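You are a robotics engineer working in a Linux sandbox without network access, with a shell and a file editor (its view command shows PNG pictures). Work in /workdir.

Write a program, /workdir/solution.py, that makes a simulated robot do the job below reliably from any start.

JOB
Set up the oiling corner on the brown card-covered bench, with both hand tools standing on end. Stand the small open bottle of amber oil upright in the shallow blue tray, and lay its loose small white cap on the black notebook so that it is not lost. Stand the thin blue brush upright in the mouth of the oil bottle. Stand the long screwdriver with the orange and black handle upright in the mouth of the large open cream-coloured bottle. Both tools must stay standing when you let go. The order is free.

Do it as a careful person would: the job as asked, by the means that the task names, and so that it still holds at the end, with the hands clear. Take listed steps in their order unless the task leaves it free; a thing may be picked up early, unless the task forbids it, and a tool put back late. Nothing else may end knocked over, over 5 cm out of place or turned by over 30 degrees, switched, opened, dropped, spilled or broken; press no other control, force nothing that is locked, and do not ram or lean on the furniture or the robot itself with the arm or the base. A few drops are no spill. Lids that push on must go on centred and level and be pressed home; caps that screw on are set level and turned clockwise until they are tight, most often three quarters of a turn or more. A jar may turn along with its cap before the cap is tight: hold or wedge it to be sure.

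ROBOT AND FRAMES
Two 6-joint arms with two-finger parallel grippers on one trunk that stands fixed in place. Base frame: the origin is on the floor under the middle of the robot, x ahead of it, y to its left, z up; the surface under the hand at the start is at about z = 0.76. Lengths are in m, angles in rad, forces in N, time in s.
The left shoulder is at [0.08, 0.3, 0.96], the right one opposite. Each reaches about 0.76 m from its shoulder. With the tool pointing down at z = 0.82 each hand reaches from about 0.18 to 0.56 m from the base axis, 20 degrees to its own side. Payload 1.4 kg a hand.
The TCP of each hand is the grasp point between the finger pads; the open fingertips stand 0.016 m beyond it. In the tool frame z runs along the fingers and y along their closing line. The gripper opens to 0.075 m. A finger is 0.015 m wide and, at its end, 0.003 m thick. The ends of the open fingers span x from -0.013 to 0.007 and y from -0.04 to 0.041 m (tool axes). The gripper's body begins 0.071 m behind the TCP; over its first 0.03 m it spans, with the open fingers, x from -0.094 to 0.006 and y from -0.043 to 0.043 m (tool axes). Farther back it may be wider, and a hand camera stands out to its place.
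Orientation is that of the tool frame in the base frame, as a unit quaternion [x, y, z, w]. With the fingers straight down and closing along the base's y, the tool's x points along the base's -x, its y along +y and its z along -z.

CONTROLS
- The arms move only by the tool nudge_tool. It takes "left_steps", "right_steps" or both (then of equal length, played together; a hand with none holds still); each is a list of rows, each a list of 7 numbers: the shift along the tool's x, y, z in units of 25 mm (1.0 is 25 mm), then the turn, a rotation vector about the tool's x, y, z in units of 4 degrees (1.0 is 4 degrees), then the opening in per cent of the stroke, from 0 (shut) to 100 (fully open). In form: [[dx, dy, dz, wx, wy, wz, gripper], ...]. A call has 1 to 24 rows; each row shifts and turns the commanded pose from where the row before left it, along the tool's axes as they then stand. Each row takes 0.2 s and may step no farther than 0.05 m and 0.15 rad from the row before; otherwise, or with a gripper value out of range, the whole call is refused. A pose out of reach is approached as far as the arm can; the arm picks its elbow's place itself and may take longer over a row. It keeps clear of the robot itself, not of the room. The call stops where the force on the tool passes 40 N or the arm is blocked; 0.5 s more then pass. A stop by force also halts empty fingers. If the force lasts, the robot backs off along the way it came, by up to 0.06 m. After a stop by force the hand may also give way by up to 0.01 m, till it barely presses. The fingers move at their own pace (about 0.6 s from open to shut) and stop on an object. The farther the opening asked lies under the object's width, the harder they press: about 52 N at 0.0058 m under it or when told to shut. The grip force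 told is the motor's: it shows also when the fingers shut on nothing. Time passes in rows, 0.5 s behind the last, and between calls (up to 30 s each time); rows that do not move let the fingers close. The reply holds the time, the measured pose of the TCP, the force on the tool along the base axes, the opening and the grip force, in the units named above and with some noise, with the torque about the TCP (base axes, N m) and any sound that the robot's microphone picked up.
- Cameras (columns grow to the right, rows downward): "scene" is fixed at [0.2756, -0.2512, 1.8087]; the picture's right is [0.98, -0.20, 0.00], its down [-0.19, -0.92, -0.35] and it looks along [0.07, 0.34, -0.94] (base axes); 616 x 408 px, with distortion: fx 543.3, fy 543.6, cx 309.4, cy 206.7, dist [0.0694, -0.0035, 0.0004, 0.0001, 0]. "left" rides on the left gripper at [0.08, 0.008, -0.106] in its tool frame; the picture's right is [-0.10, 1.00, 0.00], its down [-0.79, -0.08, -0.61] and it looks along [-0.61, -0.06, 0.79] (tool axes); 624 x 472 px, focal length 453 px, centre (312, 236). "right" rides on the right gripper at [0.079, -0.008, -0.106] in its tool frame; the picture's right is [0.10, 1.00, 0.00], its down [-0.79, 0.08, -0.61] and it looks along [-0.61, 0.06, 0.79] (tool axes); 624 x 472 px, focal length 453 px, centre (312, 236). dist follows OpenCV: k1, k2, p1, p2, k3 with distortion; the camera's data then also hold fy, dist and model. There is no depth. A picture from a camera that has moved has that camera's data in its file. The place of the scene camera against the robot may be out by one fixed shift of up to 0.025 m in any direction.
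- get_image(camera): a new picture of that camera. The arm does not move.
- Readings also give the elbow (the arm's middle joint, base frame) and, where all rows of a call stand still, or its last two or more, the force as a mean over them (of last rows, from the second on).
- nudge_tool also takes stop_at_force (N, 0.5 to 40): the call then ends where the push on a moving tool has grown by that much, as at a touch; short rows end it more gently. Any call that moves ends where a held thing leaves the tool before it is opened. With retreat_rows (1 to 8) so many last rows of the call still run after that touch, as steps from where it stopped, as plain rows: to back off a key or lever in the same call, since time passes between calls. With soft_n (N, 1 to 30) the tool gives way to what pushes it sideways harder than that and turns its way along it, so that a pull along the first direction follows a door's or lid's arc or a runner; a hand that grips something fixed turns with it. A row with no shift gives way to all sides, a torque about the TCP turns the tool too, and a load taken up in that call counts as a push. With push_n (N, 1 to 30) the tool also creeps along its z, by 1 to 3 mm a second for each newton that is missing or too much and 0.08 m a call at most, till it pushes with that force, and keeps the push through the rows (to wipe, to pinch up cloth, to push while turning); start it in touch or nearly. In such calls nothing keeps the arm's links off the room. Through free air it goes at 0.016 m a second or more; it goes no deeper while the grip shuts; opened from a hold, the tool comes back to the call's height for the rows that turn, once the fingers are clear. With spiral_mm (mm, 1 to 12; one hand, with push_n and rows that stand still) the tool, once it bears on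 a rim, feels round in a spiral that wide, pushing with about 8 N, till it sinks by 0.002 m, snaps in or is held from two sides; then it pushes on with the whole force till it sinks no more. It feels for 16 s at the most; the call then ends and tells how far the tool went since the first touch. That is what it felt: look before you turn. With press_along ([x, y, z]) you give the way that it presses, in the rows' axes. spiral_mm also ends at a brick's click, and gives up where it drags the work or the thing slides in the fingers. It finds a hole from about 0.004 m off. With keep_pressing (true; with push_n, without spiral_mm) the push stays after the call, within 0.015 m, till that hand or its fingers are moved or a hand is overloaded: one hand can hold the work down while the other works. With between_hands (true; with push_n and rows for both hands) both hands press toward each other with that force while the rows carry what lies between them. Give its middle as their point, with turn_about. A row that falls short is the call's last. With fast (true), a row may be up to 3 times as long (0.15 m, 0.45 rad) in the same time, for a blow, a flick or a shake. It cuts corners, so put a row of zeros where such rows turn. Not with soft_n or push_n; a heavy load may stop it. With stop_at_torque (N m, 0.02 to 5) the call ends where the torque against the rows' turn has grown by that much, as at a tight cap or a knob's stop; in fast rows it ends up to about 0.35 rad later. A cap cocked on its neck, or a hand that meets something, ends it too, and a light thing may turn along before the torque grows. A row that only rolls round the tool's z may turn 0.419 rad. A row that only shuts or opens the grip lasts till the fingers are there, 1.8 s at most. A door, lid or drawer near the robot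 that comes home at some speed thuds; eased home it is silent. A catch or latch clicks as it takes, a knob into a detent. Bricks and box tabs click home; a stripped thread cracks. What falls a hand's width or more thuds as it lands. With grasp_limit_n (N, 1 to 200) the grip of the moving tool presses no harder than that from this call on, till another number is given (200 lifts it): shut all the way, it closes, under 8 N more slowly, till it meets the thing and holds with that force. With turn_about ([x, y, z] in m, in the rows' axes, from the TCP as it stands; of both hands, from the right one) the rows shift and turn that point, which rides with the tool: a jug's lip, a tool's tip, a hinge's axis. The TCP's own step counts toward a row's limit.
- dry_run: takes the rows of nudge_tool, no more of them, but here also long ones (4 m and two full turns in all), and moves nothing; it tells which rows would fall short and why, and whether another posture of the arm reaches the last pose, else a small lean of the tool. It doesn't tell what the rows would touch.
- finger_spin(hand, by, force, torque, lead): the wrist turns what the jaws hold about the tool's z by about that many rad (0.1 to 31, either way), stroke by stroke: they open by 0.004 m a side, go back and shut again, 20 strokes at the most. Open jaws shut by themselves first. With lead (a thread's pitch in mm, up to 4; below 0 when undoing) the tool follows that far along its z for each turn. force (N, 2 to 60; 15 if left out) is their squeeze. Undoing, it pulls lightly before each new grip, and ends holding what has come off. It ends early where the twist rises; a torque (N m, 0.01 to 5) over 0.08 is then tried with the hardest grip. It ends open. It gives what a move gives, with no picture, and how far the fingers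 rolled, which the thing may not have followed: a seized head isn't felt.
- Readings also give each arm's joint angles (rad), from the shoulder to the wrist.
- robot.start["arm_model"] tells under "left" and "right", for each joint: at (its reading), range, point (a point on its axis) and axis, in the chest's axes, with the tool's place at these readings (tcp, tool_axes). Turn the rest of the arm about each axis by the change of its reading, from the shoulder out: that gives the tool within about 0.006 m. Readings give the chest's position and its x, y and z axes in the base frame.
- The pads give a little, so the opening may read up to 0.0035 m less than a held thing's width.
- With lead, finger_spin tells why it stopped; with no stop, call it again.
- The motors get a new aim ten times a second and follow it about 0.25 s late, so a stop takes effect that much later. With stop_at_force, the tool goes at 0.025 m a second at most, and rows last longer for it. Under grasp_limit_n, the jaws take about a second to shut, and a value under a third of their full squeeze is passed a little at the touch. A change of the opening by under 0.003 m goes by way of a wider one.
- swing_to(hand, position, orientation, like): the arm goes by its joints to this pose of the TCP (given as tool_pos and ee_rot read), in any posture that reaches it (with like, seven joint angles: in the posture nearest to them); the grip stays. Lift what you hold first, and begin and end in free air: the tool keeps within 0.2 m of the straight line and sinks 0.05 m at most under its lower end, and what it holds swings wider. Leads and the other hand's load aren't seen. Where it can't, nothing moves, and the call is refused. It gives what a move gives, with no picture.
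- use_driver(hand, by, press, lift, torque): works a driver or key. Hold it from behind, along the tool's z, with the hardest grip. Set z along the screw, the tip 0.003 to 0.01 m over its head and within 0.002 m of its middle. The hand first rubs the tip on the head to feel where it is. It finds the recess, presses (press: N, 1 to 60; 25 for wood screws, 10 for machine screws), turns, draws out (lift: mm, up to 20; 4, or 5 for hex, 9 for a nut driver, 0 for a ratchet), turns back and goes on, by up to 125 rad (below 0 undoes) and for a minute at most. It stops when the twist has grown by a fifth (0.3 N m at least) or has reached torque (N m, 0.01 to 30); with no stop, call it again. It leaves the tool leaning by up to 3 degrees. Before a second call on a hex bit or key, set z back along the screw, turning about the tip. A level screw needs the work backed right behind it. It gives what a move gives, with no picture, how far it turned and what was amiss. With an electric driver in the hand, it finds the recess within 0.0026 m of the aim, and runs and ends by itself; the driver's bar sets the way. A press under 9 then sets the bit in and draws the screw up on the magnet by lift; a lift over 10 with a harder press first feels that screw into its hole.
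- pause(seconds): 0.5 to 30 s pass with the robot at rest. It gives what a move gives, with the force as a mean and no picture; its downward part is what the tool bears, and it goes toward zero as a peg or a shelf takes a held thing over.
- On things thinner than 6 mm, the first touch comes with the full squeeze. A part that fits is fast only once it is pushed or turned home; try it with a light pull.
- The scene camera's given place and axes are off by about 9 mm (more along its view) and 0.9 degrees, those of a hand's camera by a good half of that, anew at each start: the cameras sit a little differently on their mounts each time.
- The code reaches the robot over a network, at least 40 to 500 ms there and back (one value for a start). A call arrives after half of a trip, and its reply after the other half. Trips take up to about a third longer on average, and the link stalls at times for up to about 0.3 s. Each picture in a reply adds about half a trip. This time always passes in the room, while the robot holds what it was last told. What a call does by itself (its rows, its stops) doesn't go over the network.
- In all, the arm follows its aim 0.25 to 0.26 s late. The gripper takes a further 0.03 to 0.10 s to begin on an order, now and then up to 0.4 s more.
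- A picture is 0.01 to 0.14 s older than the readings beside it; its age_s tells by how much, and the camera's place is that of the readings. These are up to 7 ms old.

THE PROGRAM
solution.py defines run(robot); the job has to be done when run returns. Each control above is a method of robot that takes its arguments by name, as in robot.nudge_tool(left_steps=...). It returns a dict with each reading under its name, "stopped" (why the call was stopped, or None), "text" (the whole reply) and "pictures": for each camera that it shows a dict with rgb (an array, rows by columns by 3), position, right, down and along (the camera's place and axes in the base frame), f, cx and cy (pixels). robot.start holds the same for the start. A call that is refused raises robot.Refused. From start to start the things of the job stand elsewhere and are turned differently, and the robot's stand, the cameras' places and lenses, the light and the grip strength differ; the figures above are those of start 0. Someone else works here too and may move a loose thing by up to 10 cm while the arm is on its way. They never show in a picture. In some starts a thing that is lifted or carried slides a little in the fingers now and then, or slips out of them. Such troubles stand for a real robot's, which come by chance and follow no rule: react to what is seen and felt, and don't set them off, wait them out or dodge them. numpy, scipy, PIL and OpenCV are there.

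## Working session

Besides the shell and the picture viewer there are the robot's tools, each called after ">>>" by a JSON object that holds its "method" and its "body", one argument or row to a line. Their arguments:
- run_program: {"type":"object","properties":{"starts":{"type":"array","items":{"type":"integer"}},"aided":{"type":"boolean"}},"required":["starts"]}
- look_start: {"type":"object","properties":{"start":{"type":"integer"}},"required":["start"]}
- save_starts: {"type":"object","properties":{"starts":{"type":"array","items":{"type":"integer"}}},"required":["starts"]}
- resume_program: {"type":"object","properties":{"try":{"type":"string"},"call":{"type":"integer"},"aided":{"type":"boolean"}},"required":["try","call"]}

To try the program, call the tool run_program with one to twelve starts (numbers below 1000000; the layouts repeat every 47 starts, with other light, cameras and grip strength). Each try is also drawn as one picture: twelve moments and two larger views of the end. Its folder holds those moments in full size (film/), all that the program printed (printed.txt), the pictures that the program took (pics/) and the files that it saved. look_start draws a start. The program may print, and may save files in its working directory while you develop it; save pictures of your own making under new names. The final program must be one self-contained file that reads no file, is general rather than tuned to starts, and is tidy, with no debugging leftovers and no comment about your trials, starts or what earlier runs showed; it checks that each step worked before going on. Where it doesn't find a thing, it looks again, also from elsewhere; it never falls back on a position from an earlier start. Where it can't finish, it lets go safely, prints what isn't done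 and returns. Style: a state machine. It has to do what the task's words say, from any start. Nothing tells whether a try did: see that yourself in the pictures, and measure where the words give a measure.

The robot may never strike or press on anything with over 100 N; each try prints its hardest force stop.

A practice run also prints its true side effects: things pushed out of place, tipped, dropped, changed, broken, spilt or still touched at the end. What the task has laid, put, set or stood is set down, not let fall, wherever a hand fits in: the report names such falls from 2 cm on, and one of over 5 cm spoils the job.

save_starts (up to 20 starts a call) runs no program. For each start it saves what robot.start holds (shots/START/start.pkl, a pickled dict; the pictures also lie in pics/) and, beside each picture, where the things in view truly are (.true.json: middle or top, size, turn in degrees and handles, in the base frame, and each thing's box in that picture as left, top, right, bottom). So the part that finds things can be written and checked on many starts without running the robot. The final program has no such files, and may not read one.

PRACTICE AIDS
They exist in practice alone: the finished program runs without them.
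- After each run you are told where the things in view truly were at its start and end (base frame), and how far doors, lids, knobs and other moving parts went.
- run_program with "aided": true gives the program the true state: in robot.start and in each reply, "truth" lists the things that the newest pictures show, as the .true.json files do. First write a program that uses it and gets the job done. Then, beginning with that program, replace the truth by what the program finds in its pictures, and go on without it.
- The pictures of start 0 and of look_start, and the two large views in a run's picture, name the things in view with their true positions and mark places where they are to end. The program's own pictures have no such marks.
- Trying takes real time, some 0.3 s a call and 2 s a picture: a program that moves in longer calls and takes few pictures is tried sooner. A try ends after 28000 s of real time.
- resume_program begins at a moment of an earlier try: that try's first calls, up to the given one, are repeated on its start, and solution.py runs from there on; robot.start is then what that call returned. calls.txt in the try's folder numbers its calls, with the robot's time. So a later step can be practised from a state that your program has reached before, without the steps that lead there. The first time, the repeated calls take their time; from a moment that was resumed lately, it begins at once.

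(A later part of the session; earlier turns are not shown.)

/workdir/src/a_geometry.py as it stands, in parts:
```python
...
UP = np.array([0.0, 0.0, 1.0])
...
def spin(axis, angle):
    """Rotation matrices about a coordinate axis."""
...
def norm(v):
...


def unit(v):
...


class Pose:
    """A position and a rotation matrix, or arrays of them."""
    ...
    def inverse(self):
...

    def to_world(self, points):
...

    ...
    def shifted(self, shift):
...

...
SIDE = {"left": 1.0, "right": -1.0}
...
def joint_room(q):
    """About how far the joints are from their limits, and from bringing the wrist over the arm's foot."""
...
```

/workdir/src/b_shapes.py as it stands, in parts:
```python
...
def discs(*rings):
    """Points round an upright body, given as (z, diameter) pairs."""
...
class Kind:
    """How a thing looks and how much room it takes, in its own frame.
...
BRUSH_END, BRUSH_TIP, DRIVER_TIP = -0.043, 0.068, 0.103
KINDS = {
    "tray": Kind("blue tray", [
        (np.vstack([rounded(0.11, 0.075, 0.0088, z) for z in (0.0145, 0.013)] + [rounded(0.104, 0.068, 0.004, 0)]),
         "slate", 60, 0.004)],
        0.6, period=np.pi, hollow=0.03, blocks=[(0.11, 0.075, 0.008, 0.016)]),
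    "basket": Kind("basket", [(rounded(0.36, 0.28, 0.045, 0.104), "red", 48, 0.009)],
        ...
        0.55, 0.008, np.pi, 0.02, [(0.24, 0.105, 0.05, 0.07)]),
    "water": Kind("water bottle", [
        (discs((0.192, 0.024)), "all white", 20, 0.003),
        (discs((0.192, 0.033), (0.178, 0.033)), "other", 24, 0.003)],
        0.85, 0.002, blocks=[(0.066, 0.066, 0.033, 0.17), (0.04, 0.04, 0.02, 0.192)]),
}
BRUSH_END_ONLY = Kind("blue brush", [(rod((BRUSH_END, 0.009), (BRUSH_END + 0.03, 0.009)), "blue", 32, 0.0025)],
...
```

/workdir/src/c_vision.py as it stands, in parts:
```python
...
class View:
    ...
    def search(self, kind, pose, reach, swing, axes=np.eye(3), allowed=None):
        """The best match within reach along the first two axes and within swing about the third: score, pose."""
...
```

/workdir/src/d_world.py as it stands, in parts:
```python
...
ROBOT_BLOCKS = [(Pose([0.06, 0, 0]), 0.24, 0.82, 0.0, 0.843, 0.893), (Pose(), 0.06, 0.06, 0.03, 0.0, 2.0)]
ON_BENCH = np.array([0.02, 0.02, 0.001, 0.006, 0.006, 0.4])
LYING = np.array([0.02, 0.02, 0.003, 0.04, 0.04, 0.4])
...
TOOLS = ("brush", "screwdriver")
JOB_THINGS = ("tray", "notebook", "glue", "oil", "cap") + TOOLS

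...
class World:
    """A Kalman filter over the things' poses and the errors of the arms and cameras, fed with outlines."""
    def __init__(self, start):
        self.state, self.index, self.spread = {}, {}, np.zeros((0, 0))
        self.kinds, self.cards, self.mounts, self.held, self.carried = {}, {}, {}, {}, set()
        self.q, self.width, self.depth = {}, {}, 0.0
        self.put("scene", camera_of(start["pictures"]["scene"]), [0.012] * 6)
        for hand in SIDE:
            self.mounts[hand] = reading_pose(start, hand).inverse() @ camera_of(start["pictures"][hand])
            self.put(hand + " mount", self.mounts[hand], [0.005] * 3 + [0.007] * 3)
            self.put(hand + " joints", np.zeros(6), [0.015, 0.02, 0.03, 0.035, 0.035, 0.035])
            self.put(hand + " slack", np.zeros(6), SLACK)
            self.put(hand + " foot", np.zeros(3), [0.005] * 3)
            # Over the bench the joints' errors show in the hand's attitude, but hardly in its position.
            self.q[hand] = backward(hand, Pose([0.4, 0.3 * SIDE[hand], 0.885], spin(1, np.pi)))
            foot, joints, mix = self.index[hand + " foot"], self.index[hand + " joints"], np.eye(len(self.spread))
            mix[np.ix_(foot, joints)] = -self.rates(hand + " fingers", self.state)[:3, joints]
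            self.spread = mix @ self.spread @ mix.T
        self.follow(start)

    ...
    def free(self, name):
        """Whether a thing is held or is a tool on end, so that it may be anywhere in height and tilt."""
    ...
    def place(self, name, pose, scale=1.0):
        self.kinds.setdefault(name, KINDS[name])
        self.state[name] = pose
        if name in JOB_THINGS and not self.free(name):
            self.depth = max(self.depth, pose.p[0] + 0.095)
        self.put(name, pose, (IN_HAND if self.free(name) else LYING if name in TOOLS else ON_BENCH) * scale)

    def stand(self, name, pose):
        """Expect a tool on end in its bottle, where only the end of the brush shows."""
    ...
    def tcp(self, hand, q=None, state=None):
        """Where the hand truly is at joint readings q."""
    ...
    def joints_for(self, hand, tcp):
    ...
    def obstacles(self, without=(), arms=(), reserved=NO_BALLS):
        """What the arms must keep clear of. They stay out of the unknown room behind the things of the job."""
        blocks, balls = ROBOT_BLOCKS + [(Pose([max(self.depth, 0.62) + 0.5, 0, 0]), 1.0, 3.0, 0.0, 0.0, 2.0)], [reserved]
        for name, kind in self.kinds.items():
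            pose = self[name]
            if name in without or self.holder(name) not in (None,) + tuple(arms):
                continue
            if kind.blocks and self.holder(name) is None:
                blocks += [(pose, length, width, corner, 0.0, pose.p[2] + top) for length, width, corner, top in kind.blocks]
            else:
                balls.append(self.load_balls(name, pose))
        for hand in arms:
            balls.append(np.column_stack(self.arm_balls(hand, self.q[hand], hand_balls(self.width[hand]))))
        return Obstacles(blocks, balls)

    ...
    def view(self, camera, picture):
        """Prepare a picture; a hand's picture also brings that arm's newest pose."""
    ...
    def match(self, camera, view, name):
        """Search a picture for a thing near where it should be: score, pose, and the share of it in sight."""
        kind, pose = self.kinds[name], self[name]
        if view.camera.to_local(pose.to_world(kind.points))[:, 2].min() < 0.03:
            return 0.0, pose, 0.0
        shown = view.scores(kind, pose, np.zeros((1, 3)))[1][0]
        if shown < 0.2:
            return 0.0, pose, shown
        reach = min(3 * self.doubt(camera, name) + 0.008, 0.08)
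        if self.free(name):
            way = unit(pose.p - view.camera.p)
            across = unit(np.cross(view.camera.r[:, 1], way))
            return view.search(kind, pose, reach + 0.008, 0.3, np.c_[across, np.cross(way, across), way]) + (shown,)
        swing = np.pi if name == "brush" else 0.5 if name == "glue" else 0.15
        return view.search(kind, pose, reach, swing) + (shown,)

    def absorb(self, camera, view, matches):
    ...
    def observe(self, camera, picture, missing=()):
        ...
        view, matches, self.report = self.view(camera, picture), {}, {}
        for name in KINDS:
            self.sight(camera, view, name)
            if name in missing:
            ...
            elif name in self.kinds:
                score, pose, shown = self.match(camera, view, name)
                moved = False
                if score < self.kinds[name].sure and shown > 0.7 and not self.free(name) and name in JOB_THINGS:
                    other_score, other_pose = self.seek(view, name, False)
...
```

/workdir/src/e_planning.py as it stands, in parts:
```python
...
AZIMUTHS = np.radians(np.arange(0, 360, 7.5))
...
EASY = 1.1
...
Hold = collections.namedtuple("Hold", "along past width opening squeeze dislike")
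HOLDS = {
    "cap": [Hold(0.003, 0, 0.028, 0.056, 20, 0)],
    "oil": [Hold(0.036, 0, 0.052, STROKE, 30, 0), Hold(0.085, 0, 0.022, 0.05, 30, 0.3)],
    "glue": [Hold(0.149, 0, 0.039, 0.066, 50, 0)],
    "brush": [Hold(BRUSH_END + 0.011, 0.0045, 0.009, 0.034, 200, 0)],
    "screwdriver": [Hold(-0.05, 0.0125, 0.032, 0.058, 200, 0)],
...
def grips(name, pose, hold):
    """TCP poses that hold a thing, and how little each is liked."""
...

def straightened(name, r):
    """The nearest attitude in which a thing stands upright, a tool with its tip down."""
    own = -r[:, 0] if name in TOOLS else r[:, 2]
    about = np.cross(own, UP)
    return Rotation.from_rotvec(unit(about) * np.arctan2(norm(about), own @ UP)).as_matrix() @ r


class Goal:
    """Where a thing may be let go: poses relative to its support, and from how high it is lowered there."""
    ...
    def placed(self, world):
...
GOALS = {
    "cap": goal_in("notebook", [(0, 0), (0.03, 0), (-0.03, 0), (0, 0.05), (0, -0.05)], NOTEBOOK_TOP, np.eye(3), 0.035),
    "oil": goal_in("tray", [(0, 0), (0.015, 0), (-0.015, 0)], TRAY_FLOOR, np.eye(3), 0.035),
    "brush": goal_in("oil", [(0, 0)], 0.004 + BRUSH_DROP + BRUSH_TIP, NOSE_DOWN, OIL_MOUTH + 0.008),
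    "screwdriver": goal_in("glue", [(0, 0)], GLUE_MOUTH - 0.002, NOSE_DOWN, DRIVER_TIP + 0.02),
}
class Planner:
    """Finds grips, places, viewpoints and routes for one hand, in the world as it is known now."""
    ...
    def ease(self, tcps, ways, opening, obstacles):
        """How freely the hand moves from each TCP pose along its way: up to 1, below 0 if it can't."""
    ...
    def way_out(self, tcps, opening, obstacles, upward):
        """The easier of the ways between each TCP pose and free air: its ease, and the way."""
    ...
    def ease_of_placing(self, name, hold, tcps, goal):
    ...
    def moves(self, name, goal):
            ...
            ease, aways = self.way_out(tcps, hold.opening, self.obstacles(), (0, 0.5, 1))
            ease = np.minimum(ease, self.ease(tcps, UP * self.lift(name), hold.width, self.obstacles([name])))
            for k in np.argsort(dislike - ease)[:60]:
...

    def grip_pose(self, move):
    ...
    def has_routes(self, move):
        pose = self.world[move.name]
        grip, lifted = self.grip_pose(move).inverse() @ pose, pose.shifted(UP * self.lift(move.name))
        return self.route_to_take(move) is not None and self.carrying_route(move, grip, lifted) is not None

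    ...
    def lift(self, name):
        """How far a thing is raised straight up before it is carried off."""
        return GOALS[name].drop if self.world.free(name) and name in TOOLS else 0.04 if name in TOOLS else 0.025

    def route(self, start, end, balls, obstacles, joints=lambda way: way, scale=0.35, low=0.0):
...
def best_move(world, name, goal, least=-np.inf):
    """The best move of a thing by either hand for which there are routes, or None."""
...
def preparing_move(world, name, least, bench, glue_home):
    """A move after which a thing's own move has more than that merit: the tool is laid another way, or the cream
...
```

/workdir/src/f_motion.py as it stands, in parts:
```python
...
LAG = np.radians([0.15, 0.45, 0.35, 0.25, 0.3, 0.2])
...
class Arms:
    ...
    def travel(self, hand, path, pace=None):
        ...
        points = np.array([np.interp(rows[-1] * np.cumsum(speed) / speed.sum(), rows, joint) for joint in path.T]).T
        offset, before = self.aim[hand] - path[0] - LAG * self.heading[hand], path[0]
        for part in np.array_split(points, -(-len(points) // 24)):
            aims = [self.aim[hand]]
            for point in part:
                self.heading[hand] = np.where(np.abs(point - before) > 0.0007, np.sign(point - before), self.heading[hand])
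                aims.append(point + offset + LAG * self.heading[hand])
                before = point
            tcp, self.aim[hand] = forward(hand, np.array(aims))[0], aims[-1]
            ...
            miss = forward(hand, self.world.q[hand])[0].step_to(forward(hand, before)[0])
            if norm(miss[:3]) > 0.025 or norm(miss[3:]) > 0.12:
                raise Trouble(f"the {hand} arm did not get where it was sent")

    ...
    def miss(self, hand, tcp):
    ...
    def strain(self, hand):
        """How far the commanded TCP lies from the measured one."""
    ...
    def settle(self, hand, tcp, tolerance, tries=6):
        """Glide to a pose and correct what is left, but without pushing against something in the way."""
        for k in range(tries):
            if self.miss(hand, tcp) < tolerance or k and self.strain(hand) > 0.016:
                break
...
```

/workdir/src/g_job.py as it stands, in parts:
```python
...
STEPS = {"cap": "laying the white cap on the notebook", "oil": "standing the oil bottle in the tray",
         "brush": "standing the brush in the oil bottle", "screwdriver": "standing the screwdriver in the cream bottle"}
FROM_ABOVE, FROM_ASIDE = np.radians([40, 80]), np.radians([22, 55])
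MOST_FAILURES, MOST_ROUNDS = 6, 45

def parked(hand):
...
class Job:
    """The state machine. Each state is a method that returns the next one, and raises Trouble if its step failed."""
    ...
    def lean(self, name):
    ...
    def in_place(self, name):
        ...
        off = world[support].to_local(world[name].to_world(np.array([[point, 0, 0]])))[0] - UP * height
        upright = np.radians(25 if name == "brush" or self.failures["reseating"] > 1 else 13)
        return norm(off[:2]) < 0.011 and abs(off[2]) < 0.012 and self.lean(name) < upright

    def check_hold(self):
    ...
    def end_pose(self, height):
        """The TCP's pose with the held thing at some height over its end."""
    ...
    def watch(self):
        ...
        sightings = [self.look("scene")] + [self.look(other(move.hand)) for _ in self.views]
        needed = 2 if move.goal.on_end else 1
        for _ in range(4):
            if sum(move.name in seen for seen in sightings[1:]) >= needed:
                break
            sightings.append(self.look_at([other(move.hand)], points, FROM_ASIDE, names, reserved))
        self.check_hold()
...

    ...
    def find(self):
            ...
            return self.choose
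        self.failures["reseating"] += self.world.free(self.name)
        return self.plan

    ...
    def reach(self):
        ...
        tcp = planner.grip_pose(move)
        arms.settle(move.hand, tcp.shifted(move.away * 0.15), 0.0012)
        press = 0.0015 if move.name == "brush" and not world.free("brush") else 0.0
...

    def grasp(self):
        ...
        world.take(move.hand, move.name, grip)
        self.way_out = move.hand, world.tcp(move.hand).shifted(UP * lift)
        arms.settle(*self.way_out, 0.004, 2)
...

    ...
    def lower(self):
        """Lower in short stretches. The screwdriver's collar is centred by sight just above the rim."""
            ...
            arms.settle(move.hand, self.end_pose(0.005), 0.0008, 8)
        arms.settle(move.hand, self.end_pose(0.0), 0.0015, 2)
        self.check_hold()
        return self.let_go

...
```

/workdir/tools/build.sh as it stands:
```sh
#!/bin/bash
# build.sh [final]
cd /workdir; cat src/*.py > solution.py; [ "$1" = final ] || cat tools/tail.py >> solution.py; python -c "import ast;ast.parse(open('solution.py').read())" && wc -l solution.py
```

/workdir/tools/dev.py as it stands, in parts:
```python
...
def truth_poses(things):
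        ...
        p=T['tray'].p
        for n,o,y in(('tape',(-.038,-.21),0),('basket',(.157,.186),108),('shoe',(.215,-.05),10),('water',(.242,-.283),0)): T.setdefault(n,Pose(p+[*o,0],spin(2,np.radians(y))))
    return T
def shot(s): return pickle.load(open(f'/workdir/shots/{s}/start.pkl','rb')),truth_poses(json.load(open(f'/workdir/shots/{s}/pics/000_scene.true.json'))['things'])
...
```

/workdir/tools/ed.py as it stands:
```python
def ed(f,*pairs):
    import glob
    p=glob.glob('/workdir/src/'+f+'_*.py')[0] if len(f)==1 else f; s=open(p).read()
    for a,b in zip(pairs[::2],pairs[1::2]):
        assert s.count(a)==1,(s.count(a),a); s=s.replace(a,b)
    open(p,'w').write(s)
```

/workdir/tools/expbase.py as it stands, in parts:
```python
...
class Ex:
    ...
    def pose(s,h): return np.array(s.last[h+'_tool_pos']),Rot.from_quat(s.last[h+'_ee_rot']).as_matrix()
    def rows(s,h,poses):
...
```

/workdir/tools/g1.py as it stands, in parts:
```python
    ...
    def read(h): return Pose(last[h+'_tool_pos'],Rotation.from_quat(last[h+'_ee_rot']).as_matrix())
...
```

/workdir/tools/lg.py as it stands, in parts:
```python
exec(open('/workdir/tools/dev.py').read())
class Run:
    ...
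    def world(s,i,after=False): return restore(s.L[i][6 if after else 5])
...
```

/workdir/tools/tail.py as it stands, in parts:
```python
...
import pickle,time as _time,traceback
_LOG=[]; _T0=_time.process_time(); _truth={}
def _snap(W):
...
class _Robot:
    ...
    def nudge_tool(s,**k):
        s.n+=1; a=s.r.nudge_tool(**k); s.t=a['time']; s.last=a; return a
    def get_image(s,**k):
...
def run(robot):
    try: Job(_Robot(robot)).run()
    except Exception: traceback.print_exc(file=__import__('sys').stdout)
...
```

```bash
cd /workdir/tools && export OMP_NUM_THREADS=1 OPENBLAS_NUM_THREADS=1; grep -n "def free" -A3 ../src/d_world.py; cat > /tmp/e.py <<'E'
import sys; sys.path.insert(0,'/workdir/tools')
from ed import ed
ed('b','''    "water": Kind("water bottle", [
        (discs((0.192, 0.024)), "all white", 20, 0.003),
        (discs((0.192, 0.033), (0.178, 0.033)), "other", 24, 0.003)],
        0.85, 0.002, blocks=[(0.066, 0.066, 0.033, 0.17), (0.04, 0.04, 0.02, 0.192)]),
''','')
ed('d','''ON_BENCH = np''','''# The room behind the things of the job is unknown and walled off: each wall's direction, distance from them and top.
WALLS = [(spin(2, 0.0), 0.095, 2.0), (spin(2, -0.44), 0.058, 0.97)]
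ON_BENCH = np''',
'self.q, self.width, self.depth = {}, {}, 0.0','self.q, self.width, self.depths = {}, {}, np.full(len(WALLS), 0.52)',
'self.depth = max(self.depth, pose.p[0] + 0.095)','self.depths = np.maximum(self.depths, [pose.p @ r[:, 0] for r, _, _ in WALLS])',
'''        """What the arms must keep clear of. They stay out of the unknown room behind the things of the job."""
        blocks, balls = ROBOT_BLOCKS + [(Pose([max(self.depth, 0.62) + 0.5, 0, 0]), 1.0, 3.0, 0.0, 0.0, 2.0)], [reserved]
''','''        """What the arms must keep clear of."""
        blocks, balls = list(ROBOT_BLOCKS), [reserved]
        for (r, distance, top), depth in zip(WALLS, self.depths):
            blocks.append((Pose(r[:, 0] * (depth + distance + 0.5), r), 1.0, 3.0, 0.0, 0.0, top))
''',
'''        swing = np.pi if name == "brush" else 0.5 if name == "glue" else 0.15
        return view.search(kind, pose, reach, swing) + (shown,)
''','''        score, found = view.search(kind, pose, reach, 0.5 if name in ("glue", "brush") else 0.15)
        if name in TOOLS:
            flipped_score, flipped = view.search(kind, found @ END_FOR_END[name], 0.012, 0.1)
            if flipped_score > score + (0.1 if camera == "scene" else 0.04):
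                score, found = flipped_score, flipped
        return score, found, shown
''',
'''                moved = False
                if score <''','''                moved = score > self.kinds[name].sure and pose.r[:, 0] @ self[name].r[:, 0] < 0
                if score <''',
'''JOB_THINGS = (''','''END_FOR_END = {"brush": Pose([0, 0, 0], spin(2, np.pi)), "screwdriver": Pose([-0.102, 0, 0], spin(2, np.pi))}
JOB_THINGS = (''')
ed('e','''def straightened(name, r):
    """The nearest attitude in which a thing stands upright, a tool with its tip down."""
    own = -r[:, 0] if name in TOOLS else r[:, 2]
    about = np.cross(own, UP)
    return Rotation.from_rotvec(unit(about) * np.arctan2(norm(about), own @ UP)).as_matrix() @ r


''','',
'self.ease(tcps, UP * self.lift(name), hold.width','self.ease(tcps, self.lift(name), hold.width',
'pose.shifted(UP * self.lift(move.name))','pose.shifted(self.lift(move.name))',
'''        """How far a thing is raised straight up before it is carried off."""
        return GOALS[name].drop if self.world.free(name) and name in TOOLS else 0.04 if name in TOOLS else 0.025
''','''        """How a thing is raised before it is carried off: straight up, or along its axis out of a bottle."""
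        if name in TOOLS and self.world.free(name):
            return -GOALS[name].drop * self.world[name].r[:, 0]
        return UP * (0.04 if name in TOOLS else 0.025)
''')
ed('f','''        offset, before = self.aim[hand] - path[0] - LAG * self.heading[hand], path[0]
        for part in np.array_split(points, -(-len(points) // 24)):
            aims = [self.aim[hand]]
            for point in part:
''','''        offset, before = self.aim[hand] - path[0] - LAG * self.heading[hand], path[0]
        far_and_empty = rows[-1] * pace > 0.12 and hand not in self.world.held
        for part in np.array_split(points, -(-len(points) // 24)):
            aims = [self.aim[hand]]
            for point in part:
                offset = offset * (0.6 if far_and_empty else 1)
''',
'''            if norm(miss[:3]) > 0.025 or norm(miss[3:]) > 0.12:
''','''            if far_and_empty and (norm(miss[:3]) > 0.009 or norm(miss[3:]) > 0.025):
                self.aim[hand], offset = self.world.q[hand] + LAG * self.heading[hand], 0 * offset
            if norm(miss[:3]) > 0.025 or norm(miss[3:]) > 0.12:
''',
'k and self.strain(hand) > 0.016','k and self.strain(hand) > 0.022')
ed('g','''        upright = np.radians(25 if name == "brush" or self.failures["reseating"] > 1 else 13)
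        return norm(off[:2]) < 0.011 and abs(off[2]) < 0.012 and self.lean(name) < upright
''','''        return norm(off[:2]) < 0.013 and abs(off[2]) < 0.012 and self.lean(name) < UPRIGHT
''',
'''        self.failures["reseating"] += self.world.free(self.name)
''','',
'MOST_FAILURES, MOST_ROUNDS = 6, 45','UPRIGHT = np.radians(23)\nMOST_FAILURES, MOST_ROUNDS = 6, 45',
'''        needed = 2 if move.goal.on_end else 1
        for _ in range(4):
            if sum(move.name in seen for seen in sightings[1:]) >= needed:
                break
''','''        needed = 2 if move.goal.on_end else int(move.goal.support == "tray")
        for _ in range(4):
            goal_seen = move.goal.support is None or any(move.goal.support in seen for seen in sightings)
            if goal_seen and sum(move.name in seen for seen in sightings[1:]) >= needed:
                break
''',
'move.away * 0.15), 0.0012)','move.away * 0.15), 0.0017)',
'world.tcp(move.hand).shifted(UP * lift)','world.tcp(move.hand).shifted(lift)',
'''        arms.settle(move.hand, self.end_pose(0.0), 0.0015, 2)
''','''        arms.settle(move.hand, self.end_pose(0.0), 0.0015, 1 if move.goal.on_end else 2)
''')
ed('/workdir/tools/dev.py',",('water',(.242,-.283),0)","")
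ed('/workdir/tools/tail.py',"_LOG=[];","_out=open('dev.txt','w'); _print=print\ndef print(*a,**k):\n    _print(*a,file=_out,flush=True)\n    if not(a[0].startswith(' ') or a[0].split()[0].isupper()): _print(*a)\n_LOG=[];",
"s.t=a['time']; s.last=a; return a","s.t=a['time']; s.last=a; _LOG.append(('reply',s.n,k,{x:y for x,y in a.items() if x not in('pictures','truth')}))\n        if a['stopped'] or 'sound' in a['text'].lower() or 'short' in a['text'].lower(): print('      TEXT',[l for l in a['text'].split('\\n') if not l.startswith(('left_','right_','chest','time'))])\n        return a",
"try: Job(_Robot(robot)).run()","r=_Robot(robot)\n    try: Job(r).run(); _print('end t%.0f calls %d cpu %.0f'%(r.t,r.n,_time.process_time()-_T0))")
E
python /tmp/e.py; cat > t_plan.py <<'E'
exec(open('/workdir/tools/dev.py').read())
def world_of(s):
    st,T=shot(s); W=World(st)
    for n in KINDS:
        if n in T: W.place(n,T[n])
    for h in SIDE: W.q[h]=parked(h)
    return W,T
def txt(W,m): return '%s %s %.2f w%d t%d'%(m.name[:3],m.hand[0],m.merit,m.hold.width*1e3,np.degrees(np.arccos(-Planner(W,m.hand).grip_pose(m).r[2,2]))) if m else 'none'
if __name__=='__main__':
  for s in eval(sys.argv[1]):
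    W,T=world_of(s); line='%2d'%s; t0=time.time(); home=W['glue']
    bench=cv2.convexHull(np.vstack([W[n].to_world(KINDS[n].points)[:,:2] for n in JOB_THINGS]+[[[.4,0]]]).astype(np.float32))
    for n in STEPS:
        line+=' |'
        for k in range(3):
            t1=time.time(); m=best_move(W,n,GOALS[n]); merit=m.merit if m else -np.inf; line+=' '+txt(W,m)
            if merit<EASY and k<2:
                f=preparing_move(W,n,merit+.25,bench,home); line+=' [%s %.0fs]'%(txt(W,f),time.time()-t1)
                if f: W.place(f.name,f.goal.placed(W)[f.end]); continue
            break
        end=GOALS[n].placed(W)[m.end if m else 0]
        W.stand(n,end) if n in TOOLS else W.place(n,end)
    print(line,'%.0fs'%(time.time()-t0),flush=True)
E
(python t_plan.py "range(0,20)" > /tmp/p1.txt 2>&1 & python t_plan.py "range(20,39)" > /tmp/p2.txt 2>&1; wait); cat /tmp/p1.txt /tmp/p2.txt
```

```text
80:    def free(self, name):
81-        """Whether a thing is held or is a tool on end, so that it may be anywhere in height and tilt."""
82-        return self.holder(name) is not None or name in TOOLS and name in self.kinds and self[name].r[2, 0] < -0.7
83-
 0 | cap l 1.79 w28 t29 | oil r 1.58 w22 t50 | bru r 1.76 w9 t35 | scr l 1.86 w32 t4 7s
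 1 | cap l 1.79 w28 t29 | oil r 1.38 w22 t70 | none [glu r 1.78 w39 t59 33s] bru r -0.03 w9 t8 [bru r 1.40 w9 t26 29s] bru l 1.67 w9 t45 | scr r 1.88 w32 t10 69s
 2 | cap l 1.80 w28 t29 | oil r 1.58 w22 t50 | bru r 1.40 w9 t31 | scr r 1.56 w32 t13 7s
 3 | cap r 1.80 w28 t29 | oil r 1.89 w52 t40 | bru l 1.59 w9 t30 | none [none 26s] 33s
 4 | cap l 1.79 w28 t29 | oil r 1.76 w52 t59 | bru r 1.43 w9 t10 | scr l 1.87 w32 t4 8s
 5 | cap r 1.80 w28 t29 | oil r 1.19 w22 t29 | bru r 1.44 w9 t4 | scr r 1.87 w32 t10 7s
 6 | cap l 1.79 w28 t29 | oil r 1.87 w52 t40 | bru l 1.49 w9 t35 | scr r 1.85 w32 t20 7s
 7 | cap l 1.80 w28 t29 | oil r 1.60 w22 t40 | none [none 25s] | scr l 1.84 w32 t4 30s
 8 | cap l 1.81 w28 t29 | oil r -0.07 w22 t80 [glu r 1.95 w39 t29 8s] oil r 1.55 w22 t50 | bru r 1.43 w9 t4 | scr r 1.87 w32 t10 16s
 9 | cap l 1.81 w28 t29 | none [glu r 1.69 w39 t49 8s] oil r 1.54 w22 t59 | bru r 1.72 w9 t35 | scr l 1.82 w32 t4 14s
10 | cap l 1.80 w28 t29 | oil r 1.27 w22 t50 | none [none 29s] | scr r 1.87 w32 t10 35s
11 | cap r 1.80 w28 t29 | oil r 1.79 w52 t59 | bru r 1.43 w9 t4 | scr r 1.89 w32 t10 9s
12 | cap l 1.78 w28 t29 | oil r 1.87 w52 t50 | bru l 1.77 w9 t35 | scr r 1.78 w32 t20 7s
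13 | cap l 1.81 w28 t29 | oil r 1.85 w52 t59 | bru l 0.22 w9 t17 [bru l 1.42 w9 t26 5s] bru r 1.72 w9 t30 | scr r 1.84 w32 t20 13s
14 | cap l 1.78 w28 t29 | none [glu r 1.79 w39 t59 6s] oil r 1.56 w22 t50 | bru l 1.76 w9 t35 | scr r 1.82 w32 t25 13s
15 | cap r 1.80 w28 t29 | oil r 1.84 w52 t59 | bru r 1.72 w9 t30 | scr r 1.89 w32 t10 7s
16 | cap l 1.80 w28 t29 | none [glu r 1.96 w39 t29 3s] oil r 1.57 w22 t50 | bru l 1.78 w9 t35 | scr l 1.86 w32 t4 11s
17 | cap r 1.79 w28 t29 | oil r 1.90 w52 t40 | bru r 1.67 w9 t35 | scr r 1.88 w32 t10 9s
18 | cap r 1.80 w28 t29 | oil r 1.88 w52 t50 | bru r 0.69 w9 t21 [bru r 1.66 w9 t13 3s] bru r 1.47 w9 t30 | scr r 1.88 w32 t10 11s
19 | cap r 1.80 w28 t29 | oil r 0.81 w22 t29 [glu l 1.81 w39 t59 4s] oil r 1.60 w22 t40 | bru r 1.77 w9 t35 | scr r 1.56 w32 t13 11s
20 | cap l 1.79 w28 t29 | oil r 1.90 w52 t40 | bru r 1.71 w9 t30 | scr r 1.88 w32 t10 8s
21 | cap l 1.80 w28 t29 | none [glu r 1.95 w39 t29 10s] oil r 1.58 w22 t40 | bru r 1.73 w9 t35 | scr r 1.89 w32 t10 18s
22 | cap l 1.77 w28 t29 | oil r 1.87 w52 t50 | bru l 0.34 w9 t10 [bru r 1.85 w9 t0 3s] bru r 1.72 w9 t30 | scr r 1.89 w32 t10 10s
23 | cap l 1.80 w28 t29 | oil r 1.91 w52 t40 | none [glu r 1.95 w39 t29 37s] bru r 1.42 w9 t31 | scr r 1.88 w32 t10 45s
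24 | cap l 1.79 w28 t29 | oil r 1.27 w22 t70 | bru r 1.74 w9 t35 | scr l 1.89 w32 t10 6s
25 | cap l 1.81 w28 t29 | none [glu r 1.96 w39 t29 5s] oil r 1.56 w22 t50 | bru r 1.39 w9 t4 | scr r 1.88 w32 t10 12s
26 | cap r 1.79 w28 t29 | oil r 1.60 w22 t40 | bru r 1.09 w9 t13 [bru r 1.47 w9 t13 2s] bru r 1.41 w9 t31 | scr r 1.83 w32 t20 9s
27 | cap l 1.80 w28 t29 | none [glu r 1.88 w39 t50 6s] oil r 1.55 w22 t50 | bru r 1.72 w9 t35 | scr r 1.87 w32 t10 12s
28 | cap l 1.81 w28 t29 | oil r 1.14 w22 t59 | bru l 1.74 w9 t35 | scr r 1.86 w32 t10 6s
29 | cap r 1.82 w28 t29 | oil r 1.58 w22 t40 | bru r 1.78 w9 t35 | scr r 1.89 w32 t10 7s
30 | cap r 1.80 w28 t29 | oil r 1.58 w22 t50 | bru r 1.26 w9 t30 | scr r 1.88 w32 t10 7s
31 | cap l 1.78 w28 t29 | oil r 1.90 w52 t40 | none [bru r 1.82 w9 t10 1s] bru r 1.72 w9 t30 | scr l 1.87 w32 t4 9s
32 | cap r 1.81 w28 t29 | oil r 1.88 w52 t50 | bru r 1.78 w9 t35 | scr r 1.88 w32 t10 8s
33 | cap l 1.80 w28 t29 | oil r 1.51 w22 t70 | bru r 1.24 w9 t30 | scr l 1.83 w32 t4 6s
34 | cap r 1.79 w28 t29 | oil r 1.87 w52 t50 | bru r 1.42 w9 t31 | scr r 1.79 w32 t30 7s
35 | cap r 1.80 w28 t29 | oil r 1.58 w22 t50 | bru r 1.72 w9 t35 | scr r 1.88 w32 t10 8s
36 | cap l 1.80 w28 t29 | none [glu r 1.82 w39 t40 6s] oil r 1.56 w22 t50 | bru r 1.77 w9 t35 | scr l 1.87 w32 t4 12s
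37 | cap r 1.80 w28 t29 | oil r 0.86 w22 t40 [glu r 1.94 w39 t29 4s] oil r 1.58 w22 t40 | bru l 1.75 w9 t35 | scr r 1.87 w32 t10 11s
38 | cap r 1.82 w28 t29 | oil r 1.75 w52 t59 | bru r 1.77 w9 t35 | scr r 1.89 w32 t10 8s
```

```bash
cd /workdir; export OMP_NUM_THREADS=1 OPENBLAS_NUM_THREADS=1; cat > tools/t_why.py <<'E'
exec(open('/workdir/tools/t_plan.py').read().split("if __name__")[0])
for s,name in eval(sys.argv[1]):
    W,T=world_of(s)
    for n in STEPS:
        if n==name: break
        m=best_move(W,n,GOALS[n]); end=GOALS[n].placed(W)[m.end if m else 0]
        W.stand(n,end) if n in TOOLS else W.place(n,end)
    P=W[name]; print(s,name,'at',P.p,'yaw %.0f'%np.degrees(np.arctan2(P.r[1,0],P.r[0,0])),'glue',W['glue'].p,'oil',W['oil'].p,'scr',W['screwdriver'].p)
    hold=HOLDS[name][0]; tcps,dis=grips(name,P,hold)
    for h in SIDE:
        pl=Planner(W,h); e,aw=pl.way_out(tcps,hold.opening,pl.obstacles(),(0,.5,1)); e2=pl.ease(tcps,pl.lift(name),hold.width,pl.obstacles([name]))
        e0=pl.ease(tcps,UP*0,hold.opening,pl.obstacles()); jr=joint_room(W.joints_for(h,tcps))
        print('  ',h,'room',(jr>.03).sum(),'at grip',(e0>0).sum(),e0.max().round(2),'approach',(e>0).sum(),e.max().round(2),'lift',(np.minimum(e,e2)>0).sum())
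        for k in np.argsort(-np.minimum(e,e2))[:6]:
            g=tcps[k].inverse()@P; t=GOALS[name].placed(W)@g.inverse(); ep=pl.ease_of_placing(name,hold,t,GOALS[name])
            print('      k',k,'ease %.2f'%min(e[k],e2[k]),'axis in hand',g.r[:,0].round(2),'place %.2f'%ep.max(),'room',joint_room(W.joints_for(h,t)).max().round(2))
E
python tools/t_why.py "[(3,'screwdriver'),(7,'brush'),(10,'brush'),(1,'brush'),(23,'brush')]"
```

```text
3 screwdriver at [ 0.223 -0.11   0.777] yaw -89 glue [ 0.427 -0.203  0.761] oil [ 0.42  -0.09   0.765] scr [ 0.223 -0.11   0.777]
   left room 41 at grip 0 -0.15 approach 0 -0.15 lift 0
      k 89 ease -0.15 axis in hand [-0.91 -0.   -0.42] place -1.87 room -0.25
      k 81 ease -0.25 axis in hand [-0.94  0.   -0.34] place -1.87 room -0.25
      k 79 ease -0.35 axis in hand [-0.94 -0.   -0.34] place -1.87 room -0.25
      k 9 ease -0.37 axis in hand [-0.77  0.    0.64] place -1.04 room -0.13
      k 75 ease -0.41 axis in hand [-0.97 -0.   -0.26] place -1.87 room -0.25
      k 3 ease -0.42 axis in hand [-0.71 -0.    0.71] place -1.84 room -0.25
   right room 44 at grip 1 0.08 approach 0 -0.13 lift 0
      k 26 ease -0.13 axis in hand [0.91 0.   0.42] place 1.00 room 0.46
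      k 2 ease -0.29 axis in hand [0.71 0.   0.71] place 1.00 room 0.63
      k 32 ease -0.37 axis in hand [ 0.94 -0.    0.34] place 1.00 room 0.41
      k 24 ease -0.44 axis in hand [ 0.91 -0.    0.42] place 1.00 room 0.45
      k 18 ease -0.45 axis in hand [0.87 0.   0.5 ] place 1.00 room 0.49
      k 12 ease -0.47 axis in hand [0.82 0.   0.57] place 1.00 room 0.56
7 brush at [ 0.407 -0.016  0.766] yaw -98 glue [ 0.573 -0.231  0.761] oil [0.47  0.01  0.765] scr [0.299 0.007 0.777]
   left room 71 at grip 0 -0.13 approach 0 -0.13 lift 0
      k 52 ease -0.13 axis in hand [1.   0.   0.09] place 0.77 room 0.41
      k 58 ease -0.14 axis in hand [ 1. -0.  0.] place 0.38 room 0.23
      k 68 ease -0.17 axis in hand [ 0.98 -0.   -0.17] place -2.28 room -0.31
      k 5 ease -0.19 axis in hand [-0.71  0.    0.71] place 1.00 room 0.48
      k 11 ease -0.19 axis in hand [-0.77  0.    0.64] place 1.00 room 0.5
      k 60 ease -0.20 axis in hand [ 1.   -0.   -0.09] place -0.80 room -0.09
   right room 20 at grip 0 -0.13 approach 0 -0.13 lift 0
      k 52 ease -0.13 axis in hand [1.   0.   0.09] place 0.77 room 0.41
      k 82 ease -0.13 axis in hand [ 0.94 -0.   -0.34] place -4.10 room -0.58
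      k 88 ease -0.13 axis in hand [ 0.91 -0.   -0.42] place -4.87 room -0.7
      k 76 ease -0.13 axis in hand [ 0.97 -0.   -0.26] place -3.15 room -0.44
      k 70 ease -0.14 axis in hand [ 0.98 -0.   -0.17] place -2.00 room -0.27
      k 64 ease -0.14 axis in hand [ 1.   -0.   -0.09] place -0.52 room -0.05
10 brush at [ 0.408 -0.225  0.764] yaw 161 glue [ 0.508 -0.224  0.761] oil [ 0.47  -0.09   0.765] scr [ 0.286 -0.175  0.775]
   left room 0 at grip 0 -1.87 approach 0 -1.87 lift 0
      k 24 ease -1.87 axis in hand [0.91 0.   0.42] place 0.71 room 0.93
      k 28 ease -1.87 axis in hand [ 0.91 -0.    0.42] place 0.71 room 0.94
      k 30 ease -1.87 axis in hand [ 0.94 -0.    0.34] place 0.72 room 0.9
      k 22 ease -1.87 axis in hand [0.87 0.   0.5 ] place 0.70 room 0.94
      k 60 ease -1.87 axis in hand [ 1.    0.   -0.09] place -0.02 room 0.13
      k 62 ease -1.87 axis in hand [ 1.   -0.   -0.09] place -0.04 room 0.13
   right room 32 at grip 0 -0.36 approach 0 -0.36 lift 0
      k 20 ease -0.36 axis in hand [ 0.87 -0.    0.5 ] place 0.70 room 0.81
      k 28 ease -0.73 axis in hand [ 0.91 -0.    0.42] place 0.71 room 0.75
      k 18 ease -1.19 axis in hand [0.87 0.   0.5 ] place 0.70 room 0.81
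      k 14 ease -2.37 axis in hand [ 0.82 -0.    0.57] place 0.70 room 0.81
      k 22 ease -2.41 axis in hand [0.87 0.   0.5 ] place 0.70 room 0.81
      k 12 ease -2.54 axis in hand [ 0.82 -0.    0.57] place 0.70 room 0.82
1 brush at [ 0.412 -0.089  0.764] yaw -173 glue [ 0.508 -0.124  0.761] oil [0.47  0.01  0.765] scr [ 0.291 -0.093  0.775]
   left room 6 at grip 0 -0.11 approach 0 -0.11 lift 0
      k 64 ease -0.11 axis in hand [ 1.    0.   -0.09] place -0.81 room -0.09
      k 87 ease -0.32 axis in hand [-0.91  0.   -0.42] place -4.78 room -0.69
      k 81 ease -0.35 axis in hand [-0.94  0.   -0.34] place -4.48 room -0.64
      k 85 ease -0.39 axis in hand [-0.91  0.   -0.42] place -4.76 room -0.68
      k 89 ease -0.40 axis in hand [-0.91  0.   -0.42] place -4.75 room -0.68
      k 75 ease -0.40 axis in hand [-0.97  0.   -0.26] place -4.18 room -0.6
   right room 24 at grip 0 -0.73 approach 0 -0.73 lift 0
      k 46 ease -0.73 axis in hand [0.98 0.   0.17] place 0.75 room 0.54
      k 30 ease -1.87 axis in hand [0.94 0.   0.34] place 0.72 room 0.85
      k 26 ease -1.87 axis in hand [0.91 0.   0.42] place 0.71 room 0.91
      k 24 ease -1.87 axis in hand [ 0.91 -0.    0.42] place 0.71 room 0.93
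      k 34 ease -1.87 axis in hand [ 0.94 -0.    0.34] place 0.72 room 0.84
      k 36 ease -1.87 axis in hand [0.97 0.   0.26] place 0.73 room 0.72
23 brush at [ 0.409 -0.067  0.766] yaw 86 glue [ 0.468 -0.159  0.761] oil [ 0.47  -0.04   0.765] scr [ 0.286 -0.095  0.776]
   left room 10 at grip 0 -0.2 approach 0 -0.2 lift 0
      k 66 ease -0.20 axis in hand [ 0.98 -0.   -0.17] place -1.56 room -0.2
      k 83 ease -1.26 axis in hand [-0.94  0.   -0.34] place -3.59 room -0.51
      k 89 ease -1.26 axis in hand [-0.91 -0.   -0.42] place -3.67 room -0.52
      k 86 ease -1.27 axis in hand [ 0.91 -0.   -0.42] place -4.39 room -0.63
      k 80 ease -1.28 axis in hand [ 0.94 -0.   -0.34] place -3.62 room -0.51
      k 77 ease -1.28 axis in hand [-0.97 -0.   -0.26] place -3.37 room -0.48
   right room 70 at grip 6 0.59 approach 6 0.59 lift 6
      k 51 ease 0.59 axis in hand [-1.   -0.    0.09] place -0.59 room -0.06
      k 57 ease 0.50 axis in hand [-1. -0.  0.] place -7.42 room -1.08
      k 63 ease 0.26 axis in hand [-1.    0.   -0.09] place -3.69 room -0.52
      k 45 ease 0.12 axis in hand [-0.98  0.    0.17] place -0.03 room 0.05
      k 69 ease 0.10 axis in hand [-0.98  0.   -0.17] place -3.94 room -0.56
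      k 75 ease 0.00 axis in hand [-0.97 -0.   -0.26] place -4.40 room -0.63
```

```bash
cd /workdir && python -c "
import cv2,numpy as np
ims=[cv2.resize(cv2.imread(f'shots/{s}/pics/000_scene.png')[130:408,150:520],None,fx=1.3,fy=1.3) for s in (3,7,10,1)]
cv2.imwrite('viz/hard.png',np.vstack([np.hstack(ims[:2]),np.hstack(ims[2:])]))"
```

```text
(no output)
```

View /workdir/viz/hard.png

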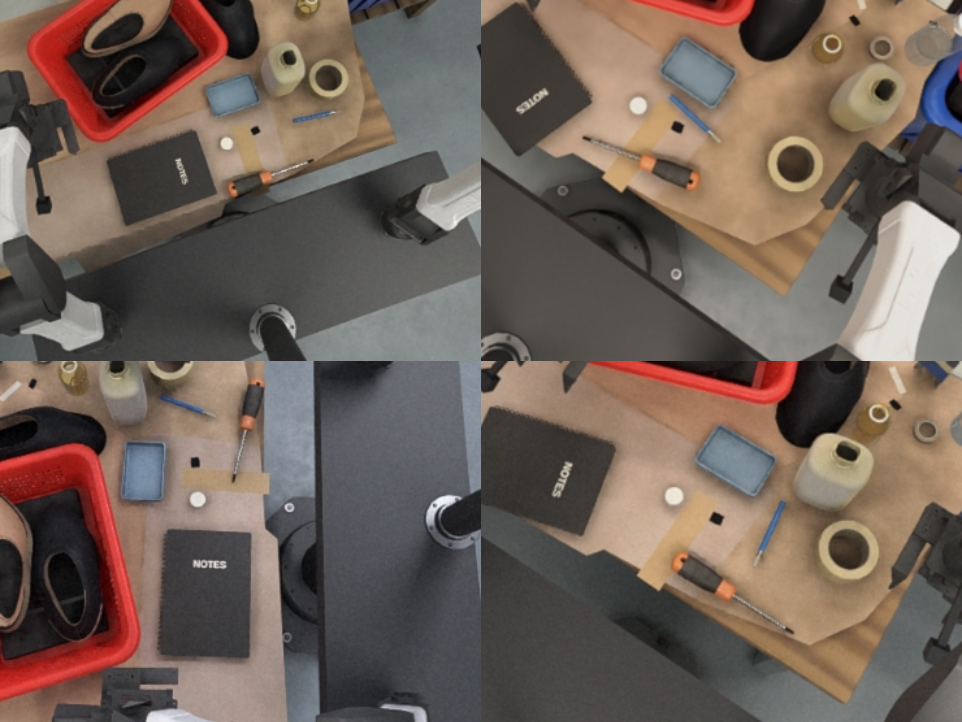

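```bash
cd /workdir/tools && export OMP_NUM_THREADS=1 OPENBLAS_NUM_THREADS=1; cat > /tmp/e.py <<'E'
import sys; sys.path.insert(0,'/workdir/tools')
from ed import ed
ed('e','''    "brush": [Hold(BRUSH_END + 0.011, 0.0045, 0.009, 0.034, 200, 0)],
''','''    "brush": [Hold(along, 0.0045, 0.009, 0.034, 200, 0) for along in (BRUSH_END + 0.011, 0.005, 0.03)],
''',
'''        roll, slant, sign = (a.ravel()[:, None] for a in np.meshgrid(
            AZIMUTHS[::2] if standing else [0, -0.15, 0.15], np.radians(np.arange(45, 116, 5)), [1, -1]))
''','''        rolls = AZIMUTHS[::2] if standing else [0.0] if name == "brush" else [0.0, -0.15, 0.15, -0.3, 0.3]
        roll, slant, sign = (a.ravel()[:, None] for a in np.meshgrid(rolls, np.radians(np.arange(45, 131, 5)), [1, -1]))
''',
'''        dislike = (2 * np.abs(roll) * (not standing) + 0.25 * np.abs(slant - 1.4))[:, 0]
''','''        askew = np.abs(roll[:, 0]) * (not standing)
        dislike, past = 1.5 * askew + 0.25 * np.abs(slant[:, 0] - 1.4), hold.past - 0.35 * hold.opening * askew
''',
'''        dislike = 0.15 * np.abs(tilt - 0.3)
''','''        dislike, past = 0.15 * np.abs(tilt - 0.3), hold.past
''','inward * (hold.past - deepest)','inward * (past - deepest)',
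'''        for hold in HOLDS[name]:
''','''        for hold in HOLDS[name][:1] if goal.on_end else HOLDS[name]:
''')
E
python /tmp/e.py; (python t_plan.py "[1,3,7,10,13,18,22]" > /tmp/p1.txt 2>&1 & python t_plan.py "[23,26,31,2,4,5,8,11,19,25,30,33]" > /tmp/p2.txt 2>&1; wait); cat /tmp/p1.txt /tmp/p2.txt
```

```text
 1 | cap l 1.79 w28 t29 | oil r 1.38 w22 t70 | none [bru r 1.78 w9 t19 3s] bru l 1.77 w9 t35 | scr r 1.88 w32 t10 9s
 3 | cap r 1.80 w28 t29 | oil r 1.89 w52 t40 | bru l 1.59 w9 t30 | scr r 1.34 w32 t17 8s
 7 | cap l 1.80 w28 t29 | oil r 1.60 w22 t40 | none [bru l 1.87 w9 t10 2s] bru r 1.69 w9 t35 | scr l 1.84 w32 t4 9s
10 | cap l 1.80 w28 t29 | oil r 1.27 w22 t50 | none [bru l 1.61 w9 t40 3s] bru r 1.76 w9 t35 | scr r 1.87 w32 t10 10s
13 | cap l 1.81 w28 t29 | oil r 1.85 w52 t59 | none [bru l 1.78 w9 t10 4s] bru r 1.72 w9 t30 | scr r 1.84 w32 t20 12s
18 | cap r 1.80 w28 t29 | oil r 1.88 w52 t50 | bru r 0.60 w9 t14 [bru r 1.96 w9 t10 3s] bru r 1.47 w9 t30 | scr r 1.88 w32 t10 12s
22 | cap l 1.77 w28 t29 | oil r 1.87 w52 t50 | bru l 0.34 w9 t10 [bru r 1.85 w9 t0 2s] bru r 1.72 w9 t30 | scr r 1.89 w32 t10 9s
23 | cap l 1.80 w28 t29 | oil r 1.91 w52 t40 | none [glu r 1.96 w39 t29 26s] bru r 1.32 w9 t25 | scr r 1.88 w32 t10 34s
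26 | cap r 1.79 w28 t29 | oil r 1.60 w22 t40 | bru r 0.78 w9 t35 [bru r 1.76 w9 t10 2s] bru r 1.43 w9 t4 | scr r 1.83 w32 t20 10s
31 | cap l 1.78 w28 t29 | oil r 1.90 w52 t40 | none [bru r 1.90 w9 t10 1s] bru r 1.72 w9 t30 | scr l 1.87 w32 t4 8s
 2 | cap l 1.80 w28 t29 | oil r 1.58 w22 t50 | bru r 0.94 w9 t20 [bru r 1.83 w9 t10 3s] bru r 1.41 w9 t4 | scr r 1.63 w32 t13 10s
 4 | cap l 1.79 w28 t29 | oil r 1.76 w52 t59 | bru r 1.43 w9 t10 | scr l 1.87 w32 t4 8s
 5 | cap r 1.80 w28 t29 | oil r 1.19 w22 t29 | bru r 1.44 w9 t4 | scr r 1.87 w32 t10 7s
 8 | cap l 1.81 w28 t29 | oil r -0.07 w22 t80 [glu r 1.95 w39 t29 7s] oil r 1.55 w22 t50 | bru r 1.43 w9 t4 | scr r 1.87 w32 t10 14s
11 | cap r 1.80 w28 t29 | oil r 1.79 w52 t59 | bru r 1.43 w9 t4 | scr r 1.89 w32 t10 8s
19 | cap r 1.80 w28 t29 | oil r 0.81 w22 t29 [glu l 1.81 w39 t59 4s] oil r 1.60 w22 t40 | bru r 1.77 w9 t35 | scr r 1.64 w32 t13 11s
25 | cap l 1.81 w28 t29 | none [glu r 1.96 w39 t29 5s] oil r 1.56 w22 t50 | bru r 1.39 w9 t4 | scr r 1.88 w32 t10 11s
30 | cap r 1.80 w28 t29 | oil r 1.58 w22 t50 | bru r 1.26 w9 t30 | scr r 1.88 w32 t10 7s
33 | cap l 1.80 w28 t29 | oil r 1.51 w22 t70 | bru r 1.24 w9 t30 | scr l 1.83 w32 t4 5s
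```

```bash
cd /workdir && tools/build.sh
```

```text
1568 solution.py
```

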